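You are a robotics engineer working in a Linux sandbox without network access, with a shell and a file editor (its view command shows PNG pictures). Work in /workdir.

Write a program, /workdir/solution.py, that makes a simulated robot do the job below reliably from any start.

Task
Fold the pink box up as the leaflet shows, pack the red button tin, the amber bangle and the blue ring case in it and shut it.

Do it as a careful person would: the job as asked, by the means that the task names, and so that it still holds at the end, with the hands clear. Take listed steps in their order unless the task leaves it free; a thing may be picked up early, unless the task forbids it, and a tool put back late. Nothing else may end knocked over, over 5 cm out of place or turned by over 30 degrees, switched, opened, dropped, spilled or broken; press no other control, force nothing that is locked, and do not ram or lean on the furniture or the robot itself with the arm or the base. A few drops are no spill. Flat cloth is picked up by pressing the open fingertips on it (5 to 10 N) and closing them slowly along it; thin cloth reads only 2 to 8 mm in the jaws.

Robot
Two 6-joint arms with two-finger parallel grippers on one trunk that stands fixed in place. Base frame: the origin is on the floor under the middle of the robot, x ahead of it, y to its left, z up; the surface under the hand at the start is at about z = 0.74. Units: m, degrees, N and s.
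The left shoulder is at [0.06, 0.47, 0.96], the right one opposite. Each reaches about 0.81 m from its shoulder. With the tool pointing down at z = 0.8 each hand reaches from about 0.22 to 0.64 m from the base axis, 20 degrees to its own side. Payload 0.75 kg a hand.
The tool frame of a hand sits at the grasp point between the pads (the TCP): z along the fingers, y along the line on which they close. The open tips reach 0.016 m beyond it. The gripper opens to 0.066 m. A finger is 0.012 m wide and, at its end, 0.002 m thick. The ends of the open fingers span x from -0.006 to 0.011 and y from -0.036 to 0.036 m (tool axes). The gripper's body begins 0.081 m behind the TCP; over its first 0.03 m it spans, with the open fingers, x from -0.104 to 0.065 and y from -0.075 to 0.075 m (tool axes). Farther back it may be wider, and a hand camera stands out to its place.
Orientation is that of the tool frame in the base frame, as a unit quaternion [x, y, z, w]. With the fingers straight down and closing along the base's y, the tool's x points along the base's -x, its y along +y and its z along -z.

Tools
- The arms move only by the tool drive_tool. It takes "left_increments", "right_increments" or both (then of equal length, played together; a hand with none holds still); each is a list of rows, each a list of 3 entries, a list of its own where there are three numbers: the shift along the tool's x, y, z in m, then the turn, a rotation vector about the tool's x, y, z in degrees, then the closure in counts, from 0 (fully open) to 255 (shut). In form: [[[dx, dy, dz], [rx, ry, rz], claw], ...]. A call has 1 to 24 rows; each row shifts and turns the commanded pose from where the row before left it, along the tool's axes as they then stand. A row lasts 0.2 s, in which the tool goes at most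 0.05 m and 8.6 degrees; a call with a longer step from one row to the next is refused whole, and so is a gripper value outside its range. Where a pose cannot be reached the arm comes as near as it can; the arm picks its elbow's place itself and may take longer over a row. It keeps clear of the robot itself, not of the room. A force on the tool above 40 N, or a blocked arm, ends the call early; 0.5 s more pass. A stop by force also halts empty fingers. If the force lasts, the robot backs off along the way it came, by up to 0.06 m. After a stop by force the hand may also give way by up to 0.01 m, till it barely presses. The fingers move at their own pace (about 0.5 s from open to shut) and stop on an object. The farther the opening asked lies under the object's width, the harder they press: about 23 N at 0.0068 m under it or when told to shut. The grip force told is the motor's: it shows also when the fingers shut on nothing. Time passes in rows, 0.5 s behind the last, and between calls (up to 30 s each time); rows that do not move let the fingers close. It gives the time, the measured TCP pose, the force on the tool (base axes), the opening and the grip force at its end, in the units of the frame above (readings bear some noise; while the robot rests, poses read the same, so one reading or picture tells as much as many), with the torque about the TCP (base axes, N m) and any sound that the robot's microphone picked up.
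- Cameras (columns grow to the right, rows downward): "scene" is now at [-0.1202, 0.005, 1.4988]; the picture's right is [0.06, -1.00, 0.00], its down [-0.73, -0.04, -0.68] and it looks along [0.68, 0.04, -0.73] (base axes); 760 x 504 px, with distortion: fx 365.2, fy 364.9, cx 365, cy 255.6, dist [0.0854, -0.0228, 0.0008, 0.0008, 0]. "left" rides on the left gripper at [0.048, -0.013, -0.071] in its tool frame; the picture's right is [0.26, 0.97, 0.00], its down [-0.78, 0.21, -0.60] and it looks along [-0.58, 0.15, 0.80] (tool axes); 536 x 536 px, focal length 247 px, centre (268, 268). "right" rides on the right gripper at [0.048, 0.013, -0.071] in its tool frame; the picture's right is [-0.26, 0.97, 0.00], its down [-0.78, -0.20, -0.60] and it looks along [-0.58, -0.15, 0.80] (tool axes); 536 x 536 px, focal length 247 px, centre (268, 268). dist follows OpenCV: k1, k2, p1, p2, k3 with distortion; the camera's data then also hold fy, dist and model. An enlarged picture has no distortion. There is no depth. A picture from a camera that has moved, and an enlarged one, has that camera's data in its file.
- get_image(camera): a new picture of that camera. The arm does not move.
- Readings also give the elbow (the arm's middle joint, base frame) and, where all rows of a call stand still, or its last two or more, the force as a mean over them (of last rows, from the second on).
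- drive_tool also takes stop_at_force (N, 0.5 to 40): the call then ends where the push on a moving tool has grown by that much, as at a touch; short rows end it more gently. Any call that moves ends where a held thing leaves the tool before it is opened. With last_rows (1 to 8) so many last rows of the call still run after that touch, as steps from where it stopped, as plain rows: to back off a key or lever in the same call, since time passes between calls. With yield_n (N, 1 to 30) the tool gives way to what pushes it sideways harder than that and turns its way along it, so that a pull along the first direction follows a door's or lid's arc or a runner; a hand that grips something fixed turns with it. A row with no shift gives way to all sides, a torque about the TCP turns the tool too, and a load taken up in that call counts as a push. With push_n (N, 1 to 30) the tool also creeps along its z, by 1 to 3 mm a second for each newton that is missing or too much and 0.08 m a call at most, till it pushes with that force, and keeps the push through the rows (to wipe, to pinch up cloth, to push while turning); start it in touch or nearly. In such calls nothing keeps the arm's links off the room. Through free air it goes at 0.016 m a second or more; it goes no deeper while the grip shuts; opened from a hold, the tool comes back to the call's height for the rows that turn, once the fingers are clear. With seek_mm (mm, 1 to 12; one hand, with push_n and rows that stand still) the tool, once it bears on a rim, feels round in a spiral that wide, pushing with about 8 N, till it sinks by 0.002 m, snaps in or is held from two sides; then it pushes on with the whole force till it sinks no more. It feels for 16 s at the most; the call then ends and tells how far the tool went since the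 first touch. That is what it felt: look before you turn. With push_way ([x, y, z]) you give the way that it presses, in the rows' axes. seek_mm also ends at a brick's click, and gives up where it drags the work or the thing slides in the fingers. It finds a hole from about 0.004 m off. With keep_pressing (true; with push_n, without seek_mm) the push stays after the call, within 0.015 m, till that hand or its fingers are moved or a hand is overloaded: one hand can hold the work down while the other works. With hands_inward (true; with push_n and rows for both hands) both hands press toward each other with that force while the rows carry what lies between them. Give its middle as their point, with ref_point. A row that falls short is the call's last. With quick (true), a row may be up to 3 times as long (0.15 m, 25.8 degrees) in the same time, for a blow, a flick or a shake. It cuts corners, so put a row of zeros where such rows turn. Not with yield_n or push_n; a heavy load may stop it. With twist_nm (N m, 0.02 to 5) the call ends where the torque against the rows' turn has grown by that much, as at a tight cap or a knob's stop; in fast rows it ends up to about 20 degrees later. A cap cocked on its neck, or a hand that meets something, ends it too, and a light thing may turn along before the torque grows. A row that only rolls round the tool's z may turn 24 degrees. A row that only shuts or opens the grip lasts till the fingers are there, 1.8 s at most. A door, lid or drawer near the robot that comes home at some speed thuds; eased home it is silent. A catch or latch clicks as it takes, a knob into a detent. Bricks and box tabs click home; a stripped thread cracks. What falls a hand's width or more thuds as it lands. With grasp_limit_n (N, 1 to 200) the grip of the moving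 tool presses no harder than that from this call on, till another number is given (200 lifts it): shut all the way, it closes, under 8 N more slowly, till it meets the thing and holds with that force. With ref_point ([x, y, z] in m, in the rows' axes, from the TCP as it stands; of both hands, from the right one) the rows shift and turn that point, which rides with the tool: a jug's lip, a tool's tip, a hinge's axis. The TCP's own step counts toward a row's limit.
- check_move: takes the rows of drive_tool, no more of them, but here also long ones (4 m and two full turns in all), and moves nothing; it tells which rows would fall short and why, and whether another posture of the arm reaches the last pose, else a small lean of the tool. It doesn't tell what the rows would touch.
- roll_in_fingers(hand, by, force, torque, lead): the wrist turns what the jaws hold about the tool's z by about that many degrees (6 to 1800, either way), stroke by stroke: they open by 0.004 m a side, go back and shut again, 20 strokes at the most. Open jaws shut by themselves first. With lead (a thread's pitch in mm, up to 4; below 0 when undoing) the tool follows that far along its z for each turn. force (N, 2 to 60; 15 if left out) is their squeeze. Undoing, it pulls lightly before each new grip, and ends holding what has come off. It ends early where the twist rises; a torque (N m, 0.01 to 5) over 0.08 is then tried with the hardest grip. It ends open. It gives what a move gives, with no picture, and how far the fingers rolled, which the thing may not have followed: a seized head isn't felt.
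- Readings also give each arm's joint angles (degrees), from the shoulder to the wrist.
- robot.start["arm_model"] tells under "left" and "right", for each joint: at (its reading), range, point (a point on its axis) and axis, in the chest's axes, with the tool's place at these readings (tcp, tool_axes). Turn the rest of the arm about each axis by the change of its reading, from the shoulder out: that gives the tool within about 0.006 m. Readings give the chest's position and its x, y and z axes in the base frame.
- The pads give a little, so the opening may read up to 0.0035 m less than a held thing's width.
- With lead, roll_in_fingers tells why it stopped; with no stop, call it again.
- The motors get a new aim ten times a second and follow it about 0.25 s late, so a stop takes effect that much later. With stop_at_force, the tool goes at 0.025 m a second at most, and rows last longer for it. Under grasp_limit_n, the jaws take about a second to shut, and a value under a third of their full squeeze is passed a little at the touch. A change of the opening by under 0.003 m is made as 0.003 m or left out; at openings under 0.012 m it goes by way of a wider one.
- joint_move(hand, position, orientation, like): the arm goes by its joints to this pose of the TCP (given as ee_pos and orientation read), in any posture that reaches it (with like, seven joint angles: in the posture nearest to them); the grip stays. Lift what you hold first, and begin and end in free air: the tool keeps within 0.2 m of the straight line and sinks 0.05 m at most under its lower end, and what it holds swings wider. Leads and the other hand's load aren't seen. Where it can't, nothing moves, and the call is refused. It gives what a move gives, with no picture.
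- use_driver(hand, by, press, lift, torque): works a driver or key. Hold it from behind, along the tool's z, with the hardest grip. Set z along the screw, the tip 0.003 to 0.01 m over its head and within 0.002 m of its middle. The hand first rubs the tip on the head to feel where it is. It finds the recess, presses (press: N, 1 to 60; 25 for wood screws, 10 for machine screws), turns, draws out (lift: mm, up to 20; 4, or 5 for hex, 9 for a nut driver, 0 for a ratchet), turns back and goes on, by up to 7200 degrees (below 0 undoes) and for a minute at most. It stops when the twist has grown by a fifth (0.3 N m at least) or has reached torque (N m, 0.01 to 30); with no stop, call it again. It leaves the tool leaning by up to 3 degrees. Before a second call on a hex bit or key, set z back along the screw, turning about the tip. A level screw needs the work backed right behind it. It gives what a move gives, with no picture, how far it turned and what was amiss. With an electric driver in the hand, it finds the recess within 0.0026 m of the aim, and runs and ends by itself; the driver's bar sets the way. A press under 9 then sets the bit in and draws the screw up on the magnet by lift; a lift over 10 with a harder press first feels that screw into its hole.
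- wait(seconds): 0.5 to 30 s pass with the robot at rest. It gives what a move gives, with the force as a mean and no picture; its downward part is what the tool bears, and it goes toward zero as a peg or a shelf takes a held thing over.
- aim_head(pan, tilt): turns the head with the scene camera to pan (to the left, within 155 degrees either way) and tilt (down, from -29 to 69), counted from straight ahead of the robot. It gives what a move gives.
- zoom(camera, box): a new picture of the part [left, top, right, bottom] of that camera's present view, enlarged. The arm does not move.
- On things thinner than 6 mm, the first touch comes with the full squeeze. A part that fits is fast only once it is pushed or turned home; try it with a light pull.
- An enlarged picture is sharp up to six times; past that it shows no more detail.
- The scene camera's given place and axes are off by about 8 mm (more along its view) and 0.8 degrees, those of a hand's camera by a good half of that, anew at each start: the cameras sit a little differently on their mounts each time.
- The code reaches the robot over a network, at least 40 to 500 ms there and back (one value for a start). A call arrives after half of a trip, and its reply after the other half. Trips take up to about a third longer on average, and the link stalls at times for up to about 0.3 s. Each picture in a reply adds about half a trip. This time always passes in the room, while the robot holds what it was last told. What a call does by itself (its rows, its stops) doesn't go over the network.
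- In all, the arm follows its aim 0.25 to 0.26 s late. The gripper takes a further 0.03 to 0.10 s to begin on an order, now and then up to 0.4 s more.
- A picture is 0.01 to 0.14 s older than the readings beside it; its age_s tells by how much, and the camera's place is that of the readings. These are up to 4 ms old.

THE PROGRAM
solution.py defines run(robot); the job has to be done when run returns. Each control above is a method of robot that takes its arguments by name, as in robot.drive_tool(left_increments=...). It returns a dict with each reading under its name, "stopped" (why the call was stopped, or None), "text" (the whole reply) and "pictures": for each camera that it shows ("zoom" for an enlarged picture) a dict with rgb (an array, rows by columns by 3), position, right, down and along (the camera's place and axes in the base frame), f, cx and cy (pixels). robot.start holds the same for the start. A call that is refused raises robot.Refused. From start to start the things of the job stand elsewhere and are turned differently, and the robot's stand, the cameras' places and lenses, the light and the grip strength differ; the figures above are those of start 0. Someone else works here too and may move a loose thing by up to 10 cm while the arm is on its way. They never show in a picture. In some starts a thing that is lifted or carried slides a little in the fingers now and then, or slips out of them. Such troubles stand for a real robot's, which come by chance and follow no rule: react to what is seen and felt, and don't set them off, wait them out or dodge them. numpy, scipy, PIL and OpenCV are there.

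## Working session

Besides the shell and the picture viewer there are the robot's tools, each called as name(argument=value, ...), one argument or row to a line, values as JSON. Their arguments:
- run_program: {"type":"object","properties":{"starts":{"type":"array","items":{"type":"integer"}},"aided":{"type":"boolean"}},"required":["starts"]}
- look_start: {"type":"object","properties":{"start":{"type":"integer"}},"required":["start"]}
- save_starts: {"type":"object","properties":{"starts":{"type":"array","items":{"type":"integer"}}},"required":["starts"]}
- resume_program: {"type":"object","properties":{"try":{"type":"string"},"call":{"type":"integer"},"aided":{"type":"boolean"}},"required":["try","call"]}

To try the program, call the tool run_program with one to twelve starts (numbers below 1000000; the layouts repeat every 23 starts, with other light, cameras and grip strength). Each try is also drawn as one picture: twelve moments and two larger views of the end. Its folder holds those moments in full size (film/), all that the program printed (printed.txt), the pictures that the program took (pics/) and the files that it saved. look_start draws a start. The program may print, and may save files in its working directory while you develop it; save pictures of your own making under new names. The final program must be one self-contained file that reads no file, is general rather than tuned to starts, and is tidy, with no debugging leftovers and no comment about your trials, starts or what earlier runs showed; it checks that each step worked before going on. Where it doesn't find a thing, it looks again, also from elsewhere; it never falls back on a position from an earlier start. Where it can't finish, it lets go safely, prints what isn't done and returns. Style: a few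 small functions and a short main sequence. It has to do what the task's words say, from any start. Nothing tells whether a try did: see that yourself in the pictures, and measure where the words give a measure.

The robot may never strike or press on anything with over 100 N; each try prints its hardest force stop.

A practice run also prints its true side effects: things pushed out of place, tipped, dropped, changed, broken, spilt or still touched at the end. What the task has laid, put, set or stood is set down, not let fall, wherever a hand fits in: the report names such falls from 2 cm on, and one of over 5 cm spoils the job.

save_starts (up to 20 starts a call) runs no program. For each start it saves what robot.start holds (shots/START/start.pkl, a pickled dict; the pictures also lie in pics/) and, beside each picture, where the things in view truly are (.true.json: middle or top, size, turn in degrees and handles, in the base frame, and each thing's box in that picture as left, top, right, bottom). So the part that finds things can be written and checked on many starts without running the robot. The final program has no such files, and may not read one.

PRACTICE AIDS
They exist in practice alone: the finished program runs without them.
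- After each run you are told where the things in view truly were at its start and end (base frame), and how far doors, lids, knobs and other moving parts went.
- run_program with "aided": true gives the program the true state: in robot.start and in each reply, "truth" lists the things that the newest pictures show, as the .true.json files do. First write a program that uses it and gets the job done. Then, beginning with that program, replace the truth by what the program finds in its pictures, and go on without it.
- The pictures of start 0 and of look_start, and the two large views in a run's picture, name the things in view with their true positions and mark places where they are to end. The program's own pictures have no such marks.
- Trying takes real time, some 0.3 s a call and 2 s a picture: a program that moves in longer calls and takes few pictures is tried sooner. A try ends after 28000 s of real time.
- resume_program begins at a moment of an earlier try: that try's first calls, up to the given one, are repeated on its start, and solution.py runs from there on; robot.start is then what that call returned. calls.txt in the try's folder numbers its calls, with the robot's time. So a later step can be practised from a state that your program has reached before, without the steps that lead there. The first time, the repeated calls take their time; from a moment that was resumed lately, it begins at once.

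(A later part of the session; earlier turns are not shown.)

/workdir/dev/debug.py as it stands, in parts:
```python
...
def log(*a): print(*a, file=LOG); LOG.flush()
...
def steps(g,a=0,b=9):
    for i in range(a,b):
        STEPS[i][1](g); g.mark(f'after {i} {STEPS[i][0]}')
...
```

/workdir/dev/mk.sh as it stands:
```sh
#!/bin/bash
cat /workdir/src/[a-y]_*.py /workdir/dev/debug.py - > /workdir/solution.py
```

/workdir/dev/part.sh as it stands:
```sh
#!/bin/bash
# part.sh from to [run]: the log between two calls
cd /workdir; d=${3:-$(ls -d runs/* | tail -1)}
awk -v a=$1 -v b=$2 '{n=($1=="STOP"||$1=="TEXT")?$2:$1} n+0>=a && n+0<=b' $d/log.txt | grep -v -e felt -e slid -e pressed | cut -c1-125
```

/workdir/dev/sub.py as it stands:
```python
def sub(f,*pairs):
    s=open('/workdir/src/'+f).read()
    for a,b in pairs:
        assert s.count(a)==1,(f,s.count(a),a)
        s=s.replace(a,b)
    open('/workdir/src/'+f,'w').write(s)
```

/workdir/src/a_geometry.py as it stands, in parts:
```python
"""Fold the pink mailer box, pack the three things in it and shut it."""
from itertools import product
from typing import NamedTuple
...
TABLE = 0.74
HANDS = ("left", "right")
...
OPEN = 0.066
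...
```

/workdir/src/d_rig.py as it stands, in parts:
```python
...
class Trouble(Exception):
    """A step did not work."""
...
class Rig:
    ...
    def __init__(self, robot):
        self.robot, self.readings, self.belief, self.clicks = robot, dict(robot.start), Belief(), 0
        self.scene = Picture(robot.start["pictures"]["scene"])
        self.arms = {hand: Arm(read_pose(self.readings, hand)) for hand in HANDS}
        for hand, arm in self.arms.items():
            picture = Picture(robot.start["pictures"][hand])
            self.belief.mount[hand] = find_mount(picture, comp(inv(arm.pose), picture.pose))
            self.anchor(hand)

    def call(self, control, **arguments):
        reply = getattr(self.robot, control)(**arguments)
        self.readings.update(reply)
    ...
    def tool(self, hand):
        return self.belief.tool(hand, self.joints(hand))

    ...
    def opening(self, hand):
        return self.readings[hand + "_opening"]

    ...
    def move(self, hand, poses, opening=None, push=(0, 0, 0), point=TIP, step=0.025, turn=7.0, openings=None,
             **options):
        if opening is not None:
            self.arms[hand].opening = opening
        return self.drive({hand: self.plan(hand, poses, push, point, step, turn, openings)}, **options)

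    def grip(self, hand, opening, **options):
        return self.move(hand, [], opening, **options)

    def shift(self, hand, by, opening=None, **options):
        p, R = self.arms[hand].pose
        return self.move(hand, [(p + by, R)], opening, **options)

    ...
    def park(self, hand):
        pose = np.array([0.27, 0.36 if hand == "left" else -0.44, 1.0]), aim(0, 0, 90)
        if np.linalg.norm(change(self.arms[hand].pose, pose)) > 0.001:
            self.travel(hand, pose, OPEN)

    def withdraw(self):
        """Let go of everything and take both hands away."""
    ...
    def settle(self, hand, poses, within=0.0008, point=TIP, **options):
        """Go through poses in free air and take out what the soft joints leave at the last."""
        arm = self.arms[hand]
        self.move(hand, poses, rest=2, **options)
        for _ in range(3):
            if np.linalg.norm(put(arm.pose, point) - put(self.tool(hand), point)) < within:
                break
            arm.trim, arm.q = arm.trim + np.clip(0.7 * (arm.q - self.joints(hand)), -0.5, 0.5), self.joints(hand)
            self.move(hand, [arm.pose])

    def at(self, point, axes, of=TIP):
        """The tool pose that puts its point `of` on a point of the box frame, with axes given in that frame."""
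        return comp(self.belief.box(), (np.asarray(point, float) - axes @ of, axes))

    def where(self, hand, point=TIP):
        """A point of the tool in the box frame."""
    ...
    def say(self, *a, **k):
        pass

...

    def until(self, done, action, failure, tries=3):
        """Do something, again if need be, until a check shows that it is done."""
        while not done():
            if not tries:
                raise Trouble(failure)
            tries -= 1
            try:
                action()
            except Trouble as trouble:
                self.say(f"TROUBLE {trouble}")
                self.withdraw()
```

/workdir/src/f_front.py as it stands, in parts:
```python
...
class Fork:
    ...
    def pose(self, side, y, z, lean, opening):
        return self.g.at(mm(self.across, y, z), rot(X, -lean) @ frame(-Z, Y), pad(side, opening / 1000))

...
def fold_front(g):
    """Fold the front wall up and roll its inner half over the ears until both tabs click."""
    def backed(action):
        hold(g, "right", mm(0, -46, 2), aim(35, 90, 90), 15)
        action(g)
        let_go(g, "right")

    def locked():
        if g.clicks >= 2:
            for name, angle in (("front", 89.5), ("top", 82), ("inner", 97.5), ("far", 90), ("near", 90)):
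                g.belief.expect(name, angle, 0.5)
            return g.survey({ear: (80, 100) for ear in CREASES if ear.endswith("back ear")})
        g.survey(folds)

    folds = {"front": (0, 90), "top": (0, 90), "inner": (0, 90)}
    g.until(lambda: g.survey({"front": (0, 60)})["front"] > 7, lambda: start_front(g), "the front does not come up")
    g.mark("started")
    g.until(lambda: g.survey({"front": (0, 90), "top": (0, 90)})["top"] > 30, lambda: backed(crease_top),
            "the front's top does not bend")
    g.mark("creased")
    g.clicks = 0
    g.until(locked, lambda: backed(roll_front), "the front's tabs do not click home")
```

resume_program(
  try="072_start0",
  call=405,
  aided=true,
)

```text
start 0: the program ran to its end; ended at 1074 s after 34 calls; force stops 0; side effects: none; picture: runs/086_start0/film.png
truly, at the start (base frame, m): pink box middle [0.363, -0.201, 0.741], turned -179.0 degrees; red button tin middle [0.335, 0.09, 0.749], turned -156.0 degrees; pink box inside top [0.363, -0.202, 0.742], turned -179.0 degrees; amber bangle middle [0.491, 0.152, 0.749], turned -136.0 degrees; blue ring case middle [0.355, 0.227, 0.752], turned 24.0 degrees; pink box front wall middle [0.362, -0.099, 0.741], turned to -0.0 degrees (shut 90.0, open 0.0); pink box wall top middle [0.361, -0.069, 0.741], turned to -0.0 degrees (shut 90.0, open 0.0); pink box right front ear middle [0.249, -0.1, 0.741], turned to -0.0 degrees (shut 90.0, open 0.0); pink box inner wall middle [0.361, -0.041, 0.741], turned to -0.0 degrees (shut 90.0, open 0.0); pink box right side middle [0.251, -0.202, 0.741], turned to -0.0 degrees (shut 90.0, open 0.0); pink box left front ear middle [0.474, -0.097, 0.741], turned to -0.0 degrees (shut 90.0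, open 0.0); pink box left side middle [0.476, -0.199, 0.741], turned to -0.0 degrees (shut 90.0, open 0.0); pink box back wall middle [0.365, -0.303, 0.741], turned to -0.0 degrees (shut 90.0, open 0.0); pink box right back ear middle [0.253, -0.304, 0.741], turned to 0.0 degrees (shut 90.0, open 0.0); pink box left back ear middle [0.477, -0.3, 0.741], turned to 0.0 degrees (shut 90.0, open 0.0); pink box lid middle [0.366, -0.4, 0.741], turned to 0.0 degrees (shut 90.0, open 0.0)
truly, at the end (base frame, m): pink box middle [0.324, -0.109, 0.741], turned -178.0 degrees; red button tin middle [0.523, 0.292, 0.749], turned -156.0 degrees; pink box inside top [0.324, -0.11, 0.742], turned -178.0 degrees; amber bangle middle [0.481, 0.193, 0.749], turned -140.0 degrees; blue ring case middle [0.355, 0.227, 0.752], turned 24.0 degrees; small folded orange t-shirt middle [0.34, 0.385, 0.771], turned -89.0 degrees; small folded blue t-shirt middle [0.343, 0.389, 0.75], turned -91.0 degrees; pink box lid flap middle [0.335, -0.401, 0.741], turned to 0.1 degrees (shut 90.0, open 0.0); pink box right lid wing middle [0.229, -0.315, 0.741], turned to 0.4 degrees (shut 90.0, open 0.0); pink box lid middle [0.331, -0.308, 0.741], turned to -0.0 degrees (shut 90.0, open 0.0); pink box left lid wing middle [0.434, -0.308, 0.741], turned to 0.2 degrees (shut 90.0, open 0.0); pink box right back ear middle [0.269, -0.186, 0.768], turned to 84.7 degrees (shut 90.0, open 0.0); pink box back wall middle [0.328, -0.21, 0.741], turned to -0.0 degrees (shut 90.0, open 0.0); pink box left back ear middle [0.385, -0.181, 0.768], turned to 85.5 degrees (shut 90.0, open 0.0); pink box right side middle [0.237, -0.112, 0.768], turned to 89.2 degrees (shut 90.0, open 0.0); pink box left side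 middle [0.41, -0.105, 0.768], turned to 89.1 degrees (shut 90.0, open 0.0)
truly, parts that move: pink box front wall turns from 90 (shut) to 0 (open) degrees: -0 at the start, -1.8 to 90.4 on the way, 89.5 at the end; pink box wall top turns from 90 (shut) to 0 (open) degrees: -0 at the start, -0.1 to 98.6 on the way, 82.6 at the end; pink box right front ear turns from 90 (shut) to 0 (open) degrees: -0 at the start, -27.9 to 149.7 on the way, 89.6 at the end; pink box inner wall turns from 90 (shut) to 0 (open) degrees: -0 at the start, -0 to 107.6 on the way, 96.5 at the end; pink box right side turns from 90 (shut) to 0 (open) degrees: -0 at the start, -0 to 148.3 on the way, 89.2 at the end; pink box left front ear turns from 90 (shut) to 0 (open) degrees: -0 at the start, -15 to 149.9 on the way, 89.6 at the end; pink box left side turns from 90 (shut) to 0 (open) degrees: -0 at the start, -0 to 143.2 on the way, 89.1 at the end; pink box back wall turns from 90 (shut) to 0 (open) degrees: -0 at the start, -0.9 to 0.9 on the way, -0 at the end
```

```bash
cd /workdir && dev/part.sh 416 1000 | sed 's/ box.*//' | head -60
```

```text
416 fork    l [ 4.7 78.8 27.7] F[-1.  2.  4.] op42/1 top=85 nFE=92 far=89
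417 fork    l [ 3.6 78.5 24.6] F[-0.  2.  5.] op40/1 top=98 nFE=91 inner=15 near=90 fFE=91
418 fork    l [ 2.9 78.  23.5] F[-1.  3.  5.] op36/1 inner=26
419 fork    l [ 2.2 75.5 22.6] F[-2.  3.  4.] op26/1 inner=46
420 fork    l [ 1.3 75.7 23. ] F[-0.  1.  3.] op18/4 inner=63
421 fork    l [ 0.5 75.5 22.8] F[  5. -10.  -1.] op15/23 top=88 inner=77
423 fork    l [-0.3 76.8 17.9] F[-3.  5.  3.] op24/1 top=86 inner=68
424 fork    l [ 1.7 75.8 11.2] F[-0.  2.  5.] op25/3 front=90 top=89 fFE=91
425 fork    l [-0.6 77.1  9.5] F[  5. -12.  -5.] op9/23 top=71 inner=108 fFE=90
426 fork    l [-2.4 78.4 12.1] F[-0. -1. -5.] op8/19 top=73
427 fork    l [-4.1 78.9 10.7] F[ 0. -3. -0.] op7/19 
428 fork    l [-5.1 79.7 10. ] F[-1. -3.  3.] op7/18 top=76 inner=104
429 fork    l [-5.  79.8  9.9] F[ 0. -3.  9.] op7/18 top=79 inner=101
430 fork    l [-5.1 79.9  9.8] F[ 1. -5. 16.] op7/19 top=82 inner=99
   TEXT 431 heard: click, click
431 fork    l [-5.1 79.8  9.7] F[ 3. -9. 22.] op7/18 
439 measured 239 0.80 0.000  at[ 318 -106    3] 
```

```bash
cd /workdir && python3 - <<'E'
import sys; sys.path.insert(0,'dev')
from sub import sub
s=open('src/d_rig.py').read()
a=s.index("    def until(")
s=s[:a]+'''    def until(self, done, action, failure, tries=3):
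        """Do something, again if need be, until a check shows that it is done."""
        for left in range(tries, -1, -1):
            try:
                if done():
                    return
                if left:
                    action()
            except (Trouble, self.robot.Refused) as trouble:
                self.say(f"TROUBLE {trouble}")
                self.withdraw()
        raise Trouble(failure)
'''
open('src/d_rig.py','w').write(s)
sub('d_rig.py',
('''        for hand, arm in self.arms.items():
            if arm.pose[0][2] < TABLE + 0.2:
                self.move(hand, [self.tool(hand)], min(self.opening(hand) + 0.012, OPEN), grasp_limit_n=200, rest=3)
                self.shift(hand, -0.07 * arm.pose[1][:, 2])
        for hand in HANDS:
            self.park(hand)
''','''        for _ in range(3):
            with suppress(Trouble, self.robot.Refused):
                for hand, arm in self.arms.items():
                    if arm.pose[0][2] < TABLE + 0.2:
                        self.move(hand, [self.tool(hand)], rest=0)
                        self.grip(hand, min(self.opening(hand) + 0.012, OPEN), grasp_limit_n=200, rest=3)
                        self.shift(hand, -0.07 * arm.pose[1][:, 2])
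                for hand in HANDS:
                    self.park(hand)
                return
'''))
sub('a_geometry.py',("from itertools","from contextlib import suppress\nfrom itertools"))
sub('f_front.py',("    g.clicks = 0\n",""))
E
dev/mk.sh <<'E'
def main(g):
    steps(g)
E
```

```text
(no output)
```

run_program(
  starts=[1,2,3,4],
  aided=true,
)

```text
start 1: the program ran to its end; ended at 2090 s after 861 calls; force stops 0; side effects: none; picture: runs/087_start1/film.png
truly, at the start (base frame, m): pink box middle [0.304, -0.015, 0.741], turned -170.0 degrees; red button tin middle [0.305, 0.264, 0.749], turned 89.0 degrees; pink box inside top [0.304, -0.017, 0.742], turned -170.0 degrees; amber bangle middle [0.473, 0.141, 0.749], turned -92.0 degrees; blue ring case middle [0.476, 0.233, 0.752], turned -130.0 degrees; pink box inner wall middle [0.276, 0.142, 0.741], turned to -0.0 degrees (shut 90.0, open 0.0); pink box wall top middle [0.281, 0.114, 0.741], turned to -0.0 degrees (shut 90.0, open 0.0); small folded orange t-shirt middle [0.34, 0.435, 0.771], turned -89.0 degrees; pink box left front ear middle [0.397, 0.105, 0.741], turned to -0.0 degrees (shut 90.0, open 0.0); pink box front wall middle [0.286, 0.085, 0.741], turned to -0.0 degrees (shut 90.0, open 0.0); small folded blue t-shirt middle [0.343, 0.439, 0.75], turned -91.0 degrees; pink box back wall middle [0.321, -0.116, 0.741], turned to -0.0 degrees (shut 90.0, open 0.0); pink box right side middle [0.193, -0.035, 0.741], turned to -0.0 degrees (shut 90.0, open 0.0); pink box right back ear middle [0.211, -0.135, 0.741], turned to 0.0 degrees (shut 90.0, open 0.0); pink box left side middle [0.415, 0.004, 0.741], turned to -0.0 degrees (shut 90.0, open 0.0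); pink box right front ear middle [0.175, 0.066, 0.741], turned to -0.0 degrees (shut 90.0, open 0.0)
truly, at the end (base frame, m): pink box middle [0.357, -0.034, 0.741], turned 179.0 degrees; red button tin middle [0.312, -0.016, 0.752], turned 81.0 degrees; pink box inside top [0.357, -0.035, 0.742], turned 179.0 degrees; amber bangle middle [0.356, -0.065, 0.751], turned -94.0 degrees; blue ring case middle [0.4, -0.015, 0.755], turned -91.0 degrees; small folded orange t-shirt middle [0.34, 0.435, 0.771], turned -89.0 degrees; small folded blue t-shirt middle [0.343, 0.439, 0.75], turned -91.0 degrees; pink box wall top middle [0.358, 0.039, 0.794], turned to 83.4 degrees (shut 90.0, open 0.0); pink box right front ear middle [0.301, 0.04, 0.768], turned to 89.6 degrees (shut 90.0, open 0.0); pink box front wall middle [0.358, 0.042, 0.768], turned to 89.5 degrees (shut 90.0, open 0.0); pink box right back ear middle [0.298, -0.106, 0.768], turned to 89.8 degrees (shut 90.0, open 0.0); pink box inner wall middle [0.358, 0.036, 0.769], turned to 95.8 degrees (shut 90.0, open 0.0); pink box lid flap middle [0.358, 0.033, 0.768], turned to 89.0 degrees (shut 90.0, open 0.0); pink box back wall middle [0.355, -0.109, 0.768], turned to 90.2 degrees (shut 90.0, open 0.0)
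truly, parts that move: pink box inner wall turns from 90 (shut) to 0 (open) degrees: -0 at the start, -0 to 108.8 on the way, 95.8 at the end; pink box wall top turns from 90 (shut) to 0 (open) degrees: -0 at the start, -0.1 to 100.3 on the way, 83.4 at the end; pink box left front ear turns from 90 (shut) to 0 (open) degrees: -0 at the start, -26.9 to 149.2 on the way, 89.6 at the end; pink box front wall turns from 90 (shut) to 0 (open) degrees: -0 at the start, -2.7 to 90.6 on the way, 89.5 at the end; pink box back wall turns from 90 (shut) to 0 (open) degrees: -0 at the start, -1.1 to 90.5 on the way, 90.2 at the end; pink box right side turns from 90 (shut) to 0 (open) degrees: -0 at the start, -0 to 145 on the way, 89.4 at the end; pink box right back ear turns from 90 (shut) to 0 (open) degrees: 0 at the start, -18.5 to 149.8 on the way, 89.8 at the end; pink box left side turns from 90 (shut) to 0 (open) degrees: -0 at the start, -0 to 147 on the way, 89.3 at the end

start 2: the program ran to its end; ended at 1791 s after 867 calls; force stops 0; side effects: none; picture: runs/087_start2/film.png
truly, at the start (base frame, m): pink box middle [0.38, -0.098, 0.741], turned 170.0 degrees; red button tin middle [0.357, 0.232, 0.749], turned -142.0 degrees; pink box inside top [0.379, -0.1, 0.742], turned 170.0 degrees; amber bangle middle [0.568, 0.209, 0.749], turned -112.0 degrees; blue ring case middle [0.435, 0.226, 0.752], turned 99.0 degrees; small folded orange t-shirt middle [0.39, 0.435, 0.771], turned -89.0 degrees; small folded blue t-shirt middle [0.393, 0.439, 0.75], turned -91.0 degrees; pink box right side middle [0.269, -0.079, 0.741], turned to -0.0 degrees (shut 90.0, open 0.0); pink box inner wall middle [0.407, 0.059, 0.741], turned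 to -0.0 degrees (shut 90.0, open 0.0); pink box right back ear middle [0.252, -0.179, 0.741], turned to 0.0 degrees (shut 90.0, open 0.0); pink box right front ear middle [0.286, 0.021, 0.741], turned to -0.0 degrees (shut 90.0, open 0.0); pink box wall top middle [0.402, 0.031, 0.741], turned to -0.0 degrees (shut 90.0, open 0.0); pink box front wall middle [0.397, 0.002, 0.741], turned to -0.0 degrees (shut 90.0, open 0.0); pink box back wall middle [0.362, -0.199, 0.741], turned to -0.0 degrees (shut 90.0, open 0.0); pink box right lid wing middle [0.244, -0.281, 0.741], turned to 0.0 degrees (shut 90.0, open 0.0); pink box left front ear middle [0.508, -0.017, 0.741], turned to -0.0 degrees (shut 90.0, open 0.0)
truly, at the end (base frame, m): pink box middle [0.356, -0.023, 0.741], turned -178.0 degrees; red button tin middle [0.31, -0.009, 0.752], turned -140.0 degrees; pink box inside top [0.357, -0.024, 0.742], turned -178.0 degrees; amber bangle middle [0.357, -0.056, 0.751], turned -112.0 degrees; blue ring case middle [0.397, -0.004, 0.755], turned 92.0 degrees; small folded orange t-shirt middle [0.39, 0.435, 0.771], turned -89.0 degrees; small folded blue t-shirt middle [0.393, 0.439, 0.75], turned -91.0 degrees; pink box lid middle [0.36, -0.115, 0.852], turned to 51.7 degrees (shut 90.0, open 0.0); pink box right lid wing middle [0.277, -0.098, 0.851], turned to 89.3 degrees (shut 90.0, open 0.0); pink box lid flap middle [0.359, -0.08, 0.932], turned to 48.0 degrees (shut 90.0, open 0.0); pink box wall top middle [0.353, 0.05, 0.794], turned to 82.8 degrees (shut 90.0, open 0.0); pink box right front ear middle [0.296, 0.048, 0.768], turned to 89.6 degrees (shut 90.0, open 0.0); pink box front wall middle [0.353, 0.053, 0.768], turned to 89.5 degrees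 (shut 90.0, open 0.0); pink box inner wall middle [0.353, 0.047, 0.769], turned to 96.3 degrees (shut 90.0, open 0.0); pink box right back ear middle [0.302, -0.099, 0.768], turned to 88.1 degrees (shut 90.0, open 0.0); pink box back wall middle [0.36, -0.115, 0.762], turned to 51.2 degrees (shut 90.0, open 0.0)
truly, parts that move: pink box right side turns from 90 (shut) to 0 (open) degrees: -0 at the start, -0 to 139.3 on the way, 89.3 at the end; pink box inner wall turns from 90 (shut) to 0 (open) degrees: -0 at the start, -0 to 108.9 on the way, 96.3 at the end; pink box right back ear turns from 90 (shut) to 0 (open) degrees: 0 at the start, -11.3 to 150.2 on the way, 88.1 at the end; pink box right front ear turns from 90 (shut) to 0 (open) degrees: -0 at the start, -11.3 to 150 on the way, 89.6 at the end; pink box wall top turns from 90 (shut) to 0 (open) degrees: -0 at the start, -0.1 to 100.3 on the way, 82.8 at the end; pink box front wall turns from 90 (shut) to 0 (open) degrees: -0 at the start, -2.3 to 90.6 on the way, 89.5 at the end; pink box back wall turns from 90 (shut) to 0 (open) degrees: -0 at the start, -0.8 to 90.5 on the way, 51.2 at the end; pink box right lid wing turns from 90 (shut) to 0 (open) degrees: 0 at the start, 0 to 150.6 on the way, 89.3 at the end

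start 3: the program ran to its end; ended at 1684 s after 807 calls; force stops 0; side effects: none; picture: runs/087_start3/film.png
truly, at the start (base frame, m): pink box middle [0.356, -0.045, 0.741], turned -170.0 degrees; red button tin middle [0.507, 0.164, 0.749], turned -46.0 degrees; pink box inside top [0.357, -0.047, 0.742], turned -170.0 degrees; amber bangle middle [0.285, 0.196, 0.749], turned 30.0 degrees; blue ring case middle [0.37, 0.267, 0.752], turned 160.0 degrees; pink box back wall middle [0.374, -0.146, 0.741], turned to -0.0 degrees (shut 90.0, open 0.0); pink box right side middle [0.246, -0.065, 0.741], turned to -0.0 degrees (shut 90.0, open 0.0); pink box right back ear middle [0.264, -0.165, 0.741], turned to 0.0 degrees (shut 90.0, open 0.0); pink box inner wall middle [0.328, 0.112, 0.741], turned to -0.0 degrees (shut 90.0, open 0.0); pink box left side middle [0.467, -0.025, 0.741], turned to -0.0 degrees (shut 90.0, open 0.0); pink box left back ear middle [0.485, -0.125, 0.741], turned to 0.0 degrees (shut 90.0, open 0.0); pink box front wall middle [0.338, 0.055, 0.741], turned to -0.0 degrees (shut 90.0, open 0.0); pink box lid middle [0.392, -0.242, 0.741], turned to 0.0 degrees (shut 90.0, open 0.0); pink box wall top middle [0.333, 0.084, 0.741], turned to -0.0 degrees (shut 90.0, open 0.0); pink box right lid wing middle [0.292, -0.263, 0.741], turned to 0.0 degrees (shut 90.0, open 0.0); pink box right front ear middle [0.228, 0.035, 0.741], turned to -0.0 degrees (shut 90.0, open 0.0)
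truly, at the end (base frame, m): pink box middle [0.364, -0.037, 0.741], turned 179.0 degrees; blue ring case middle [0.404, -0.019, 0.755], turned 178.0 degrees; small folded orange t-shirt middle [0.34, 0.435, 0.771], turned -89.0 degrees; small folded blue t-shirt middle [0.343, 0.439, 0.75], turned -91.0 degrees; pink box wall top middle [0.365, 0.036, 0.794], turned to 82.7 degrees (shut 90.0, open 0.0); pink box right front ear middle [0.308, 0.036, 0.768], turned to 89.6 degrees (shut 90.0, open 0.0); pink box front wall middle [0.365, 0.039, 0.768], turned to 89.5 degrees (shut 90.0, open 0.0); pink box right back ear middle [0.305, -0.109, 0.768], turned to 89.6 degrees (shut 90.0, open 0.0); pink box inner wall middle [0.365, 0.032, 0.769], turned to 96.5 degrees (shut 90.0, open 0.0); pink box lid flap middle [0.365, 0.03, 0.77], turned to 89.7 degrees (shut 90.0, open 0.0); pink box back wall middle [0.363, -0.113, 0.768], turned to 90.0 degrees (shut 90.0, open 0.0)
truly, parts that move: pink box back wall turns from 90 (shut) to 0 (open) degrees: -0 at the start, -1.1 to 90.5 on the way, 90 at the end; pink box right side turns from 90 (shut) to 0 (open) degrees: -0 at the start, -0 to 145.6 on the way, 89.7 at the end; pink box right back ear turns from 90 (shut) to 0 (open) degrees: 0 at the start, -20.2 to 149.5 on the way, 89.6 at the end; pink box inner wall turns from 90 (shut) to 0 (open) degrees: -0 at the start, -0 to 108.6 on the way, 96.5 at the end; pink box left side turns from 90 (shut) to 0 (open) degrees: -0 at the start, -0 to 146.8 on the way, 89.2 at the end; pink box left back ear turns from 90 (shut) to 0 (open) degrees: 0 at the start, -25.8 to 151.3 on the way, 89.6 at the end; pink box front wall turns from 90 (shut) to 0 (open)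 degrees: -0 at the start, -1 to 90.5 on the way, 89.5 at the end; pink box lid turns from 90 (shut) to 0 (open) degrees: 0 at the start, -0.3 to 90.5 on the way, 90.5 at the end

start 4: the program ran to its end; ended at 1834 s after 816 calls; force stops 0; side effects: none; picture: runs/087_start4/film.png
truly, at the start (base frame, m): pink box middle [0.416, -0.112, 0.741], turned -175.0 degrees; red button tin middle [0.416, 0.146, 0.749], turned -9.0 degrees; pink box inside top [0.416, -0.114, 0.742], turned -175.0 degrees; amber bangle middle [0.574, 0.064, 0.749], turned 152.0 degrees; blue ring case middle [0.323, 0.212, 0.752], turned -4.0 degrees; pink box right side middle [0.304, -0.122, 0.741], turned to -0.0 degrees (shut 90.0, open 0.0); pink box right back ear middle [0.313, -0.223, 0.741], turned to 0.0 degrees (shut 90.0, open 0.0); pink box back wall middle [0.425, -0.214, 0.741], turned to -0.0 degrees (shut 90.0, open 0.0); pink box right front ear middle [0.295, -0.02, 0.741], turned to -0.0 degrees (shut 90.0, open 0.0); pink box inner wall middle [0.402, 0.047, 0.741], turned to -0.0 degrees (shut 90.0, open 0.0); pink box right lid wing middle [0.331, -0.323, 0.741], turned to 0.0 degrees (shut 90.0, open 0.0); pink box wall top middle [0.405, 0.018, 0.741], turned to -0.0 degrees (shut 90.0, open 0.0); pink box front wall middle [0.407, -0.011, 0.741], turned to -0.0 degrees (shut 90.0, open 0.0); pink box lid middle [0.433, -0.311, 0.741], turned to 0.0 degrees (shut 90.0, open 0.0); pink box left side middle [0.528, -0.103, 0.741], turned to -0.0 degrees (shut 90.0, open 0.0); pink box left back ear middle [0.537, -0.204, 0.741], turned to 0.0 degrees (shut 90.0, open 0.0)
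truly, at the end (base frame, m): pink box middle [0.361, -0.034, 0.741], turned 179.0 degrees; red button tin middle [0.317, -0.018, 0.752], turned -9.0 degrees; amber bangle middle [0.359, -0.068, 0.751], turned 150.0 degrees; blue ring case middle [0.403, -0.013, 0.755], turned 0.0 degrees; small folded orange t-shirt middle [0.39, 0.435, 0.771], turned -89.0 degrees; small folded blue t-shirt middle [0.393, 0.439, 0.75], turned -91.0 degrees; pink box wall top middle [0.362, 0.039, 0.794], turned to 82.8 degrees (shut 90.0, open 0.0); pink box right front ear middle [0.305, 0.04, 0.768], turned to 89.6 degrees (shut 90.0, open 0.0); pink box front wall middle [0.362, 0.042, 0.768], turned to 89.5 degrees (shut 90.0, open 0.0); pink box right back ear middle [0.302, -0.106, 0.768], turned to 89.8 degrees (shut 90.0, open 0.0); pink box inner wall middle [0.362, 0.036, 0.769], turned to 96.3 degrees (shut 90.0, open 0.0); pink box lid flap middle [0.362, 0.033, 0.77], turned to 89.7 degrees (shut 90.0, open 0.0); pink box back wall middle [0.36, -0.11, 0.768], turned to 90.2 degrees (shut 90.0, open 0.0); pink box left back ear middle [0.418, -0.108, 0.768], turned to 89.8 degrees (shut 90.0, open 0.0)
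truly, parts that move: pink box right side turns from 90 (shut) to 0 (open) degrees: -0 at the start, -0 to 147.2 on the way, 89.4 at the end; pink box right back ear turns from 90 (shut) to 0 (open) degrees: 0 at the start, -26.3 to 149.7 on the way, 89.8 at the end; pink box back wall turns from 90 (shut) to 0 (open) degrees: -0 at the start, -1.1 to 90.5 on the way, 90.2 at the end; pink box right front ear turns from 90 (shut) to 0 (open) degrees: -0 at the start, -26.4 to 150.2 on the way, 89.6 at the end; pink box inner wall turns from 90 (shut) to 0 (open) degrees: -0 at the start, -0 to 108.3 on the way, 96.3 at the end; pink box right lid wing turns from 90 (shut) to 0 (open) degrees: 0 at the start, 0 to 147.3 on the way, 88 at the end; pink box wall top turns from 90 (shut) to 0 (open) degrees: -0 at the start, -0.1 to 98.4 on the way, 82.8 at the end; pink box front wall turns from 90 (shut) to 0 (open) degrees: -0 at the start, -2.3 to 90.5 on the way, 89.5 at the end
```

```bash
cd /workdir; cat > dev/sum.sh <<'E'
#!/bin/bash
# sum.sh n: marks, troubles and stops of the last n runs
cd /workdir; for d in $(ls -d runs/* | tail -${1:-1}); do echo "## $d: $(grep '== mark after' $d/log.txt | sed 's/== mark after \([0-9]\).* call \([0-9]*\).*/\1@\2/' | tr '\n' ' ')"; grep -e TROUBLE -e STOP -e thud -e 'Trouble:' -e Error $d/log.txt | grep -v 'left the tool' | sed 's/stopped in row//; s/the force on the tool passed its limit//; s/(the readings.*//; s/ box\[.*//' | cut -c1-110 | head -${2:-12}; done
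E
chmod +x dev/sum.sh; dev/sum.sh 4
```

```text
## runs/087_start1: 0@22 1@39 2@71 3@308 4@386 5@465 6@715 7@813 8@861 
189 TROUBLE the box is not to be seen as it should be 
195 TROUBLE the box is not to be seen as it should be 
201 TROUBLE the box is not to be seen as it should be 
207 TROUBLE the box is not to be seen as it should be 
213 TROUBLE the box is not to be seen as it should be 
219 TROUBLE the box is not to be seen as it should be 
219 TROUBLE the box does not slide 
747 TROUBLE the red button tin is not in the fingers 
761 TROUBLE the red button tin slipped out 
## runs/087_start2: 0@22 1@25 2@57 3@320 4@387 5@470 6@679 7@737 
176 TROUBLE the box is not to be seen as it should be 
182 TROUBLE the box is not to be seen as it should be 
188 TROUBLE the box is not to be seen as it should be 
194 TROUBLE the box is not to be seen as it should be 
200 TROUBLE the box is not to be seen as it should be 
206 TROUBLE the box is not to be seen as it should be 
206 TROUBLE the box does not slide 
787 TROUBLE the box is not to be seen as it should be 
793 TROUBLE the box is not to be seen as it should be 
799 TROUBLE the box is not to be seen as it should be 
805 TROUBLE the box is not to be seen as it should be 
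811 TROUBLE the box is not to be seen as it should be 
## runs/087_start3: 0@22 1@25 2@57 3@291 4@357 5@434 6@697 7@763 8@807 
145 TROUBLE the box is not to be seen as it should be 
151 TROUBLE the box is not to be seen as it should be 
157 TROUBLE the box is not to be seen as it should be 
163 TROUBLE the box is not to be seen as it should be 
169 TROUBLE the box is not to be seen as it should be 
175 TROUBLE the box is not to be seen as it should be 
175 TROUBLE the box does not slide 
## runs/087_start4: 0@22 1@37 2@61 3@309 4@375 5@452 6@679 7@771 8@816 
142 TROUBLE the box is not to be seen as it should be 
148 TROUBLE the box is not to be seen as it should be 
154 TROUBLE the box is not to be seen as it should be 
160 TROUBLE the box is not to be seen as it should be 
166 TROUBLE the box is not to be seen as it should be 
172 TROUBLE the box is not to be seen as it should be 
172 TROUBLE the box does not slide 
711 TROUBLE the amber bangle is not in the fingers 
```

```bash
cd /workdir && dev/part.sh 165 193 runs/087_start1 | grep -v ' b[-0-9]'; dev/part.sh 219 222 runs/087_start1; echo; dev/part.sh 737 790 runs/087_start2
```

```text
165 wiped x1 r [ 81.7 -24.8  14. ] F[ 0. -0. 22.] op23/0 far=121 box[ 0 -1  1]-1 
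166 wiped x-2 r [ 73.8 -25.1  14.3] F[ 0. -1. 19.] op17/1 fFE=-3.6 far=138 fBE=-3.5 box[ 0 -1  1]-1 
167 wiped x-4 r [ 72.1 -25.   13. ] F[-0. -3. 19.] op14/10 fFE=-16 far=144 fBE=-16 box[ 0 -1  1]-1 
168 held    fFE=-27 far=147 fBE=-27 box[ 0 -1  1]-1 
174 measured 298 0.91 0.000 <far 87/88> at[ 336 -154    1] fFE=-10 far=88 fBE=-10 box[-1 -2  1]-1 
175 measured 345 0.97 0.000 <near 37/0> at[ 336 -155    1]  box[-1 -1  1]-1 
176 measured 347 0.97 0.000  at[ 336 -154    1]  box[-1 -2  1]-1 
184 measured 310 0.99 0.061  at[ 391 -150    0]  box[-1 -1  1]-1 
186 measured 308 0.99 0.061  at[ 391 -150    0]  box[-1 -1  1]-1 
188 measured 308 0.99 0.061  at[ 391 -150    0]  box[-1 -1  1]-1 
189 TROUBLE the box is not to be seen as it should be  box[2 1 1]-1 
190 measured 308 0.99 0.061  at[ 391 -150    0]  box[-1 -1  1]-1 
192 measured 308 0.99 0.061  at[ 391 -150    0]  box[-1 -1  1]-1 
219 TROUBLE the box is not to be seen as it should be  box[2 1 1]-1 
220 measured 406 0.99 0.000 <near 1/0> at[ 391 -150    0]  box[-1 -1  1]-1 

737 spotted blue ring case [397  52  -2  -1] err[13. -3.] -1 tilt0  box[-7  3  1]0 
738 measured 460 0.91 0.000 <lid -0/0> <back 0/-0> <flap 46/45> at[351  33   1]  box[-7  3  1]0 
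739 measured 450 0.91 0.000  at[351  33   1]  box[-7  3  1]0 
749 measured 460 0.91 0.000  at[360 -39   1]  box[-6  2  1]0 
751 hold    l [-0.2 71.9 54.7] F[-2.  3. 21.] op0/22  box[-6  2  1]0 
755 raised  r [   0.8 -175.1  197.6] F[-3. -2. -2.] op2/16 flap=38 lid=12 box[-7  1  2]0 1
762 lid     r [   1.9 -113.9  145.8] F[-2. -2. -0.] op0/22 flap=26 lid=20 box[-5  3  1]1 
763 lid     r [  2.5 -69.6 105.5] F[-3. -2.  2.] op66/0 nBE=89 back=84 fBE=89 box[-5  3  1]1 
764 lid     r [  4.2 -56.5 103.1] F[-3. -2.  2.] op66/0 back=90 lid=21 box[-5  3  1]1 
765 lid     r [  4.  -45.6  99.5] F[-3. -5.  2.] op66/0 lid=32 box[-5  3  1]1 
766 lid     r [  3.8 -36.4  95. ] F[-4. -4.  1.] op66/0 lid=42 box[-5  3  1]1 
767 lid     r [  3.9 -29.7  88.2] F[-2. -3.  2.] op66/0 lid=52 box[-5  3  1]1 
770 measured 243 0.86 0.000 <lid 52/51> <flap 29/27> at[361 -36   1]  box[-6  2  1]-0 
771 tucked  l [ 12.3  54.5 108.7] F[-1.  7. -2.] op0/22 flap=100 lid=44 box[2 5 1]-2 
772 both    l [ 5.9 62.7 53.6] F[ 1.  2. -2.] op0/22 flap=113 lid=66 box[-2  8  1]-0 
774 lid     r [  2.3 -14.   64.4] F[-1. -3.  3.] op66/1 flap=52 lid=77 box[-4 12  1]2 
775 lid     r [  2.7 -12.3  56.8] F[-3. -6.  6.] op66/0 flap=44 lid=86 box[-4 12  1]2 
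776 shut     box[-4 13  1]2 
781 measured 439 0.85 0.000 <lid 54/52> <back 49/51> <flap 58/48> at[363 -25   2] nBE=88 back=51 flap=48 lid=52 fBE=88 box[-7
782 measured 407 0.85 0.059  at[362 -25   2]  box[-6  2  1]-0 
784 measured 461 0.85 0.056  at[363 -25   2]  box[-7  2  1]-0 
786 measured 466 0.85 0.056  at[363 -25   2]  box[-7  2  1]-0 
787 TROUBLE the box is not to be seen as it should be  box[-4  1  1]-1 
788 measured 465 0.85 0.055  at[363 -25   2]  box[-7  2  1]-0 
790 measured 469 0.85 0.056  at[363 -25   2]  box[-7  2  1]-0 
```

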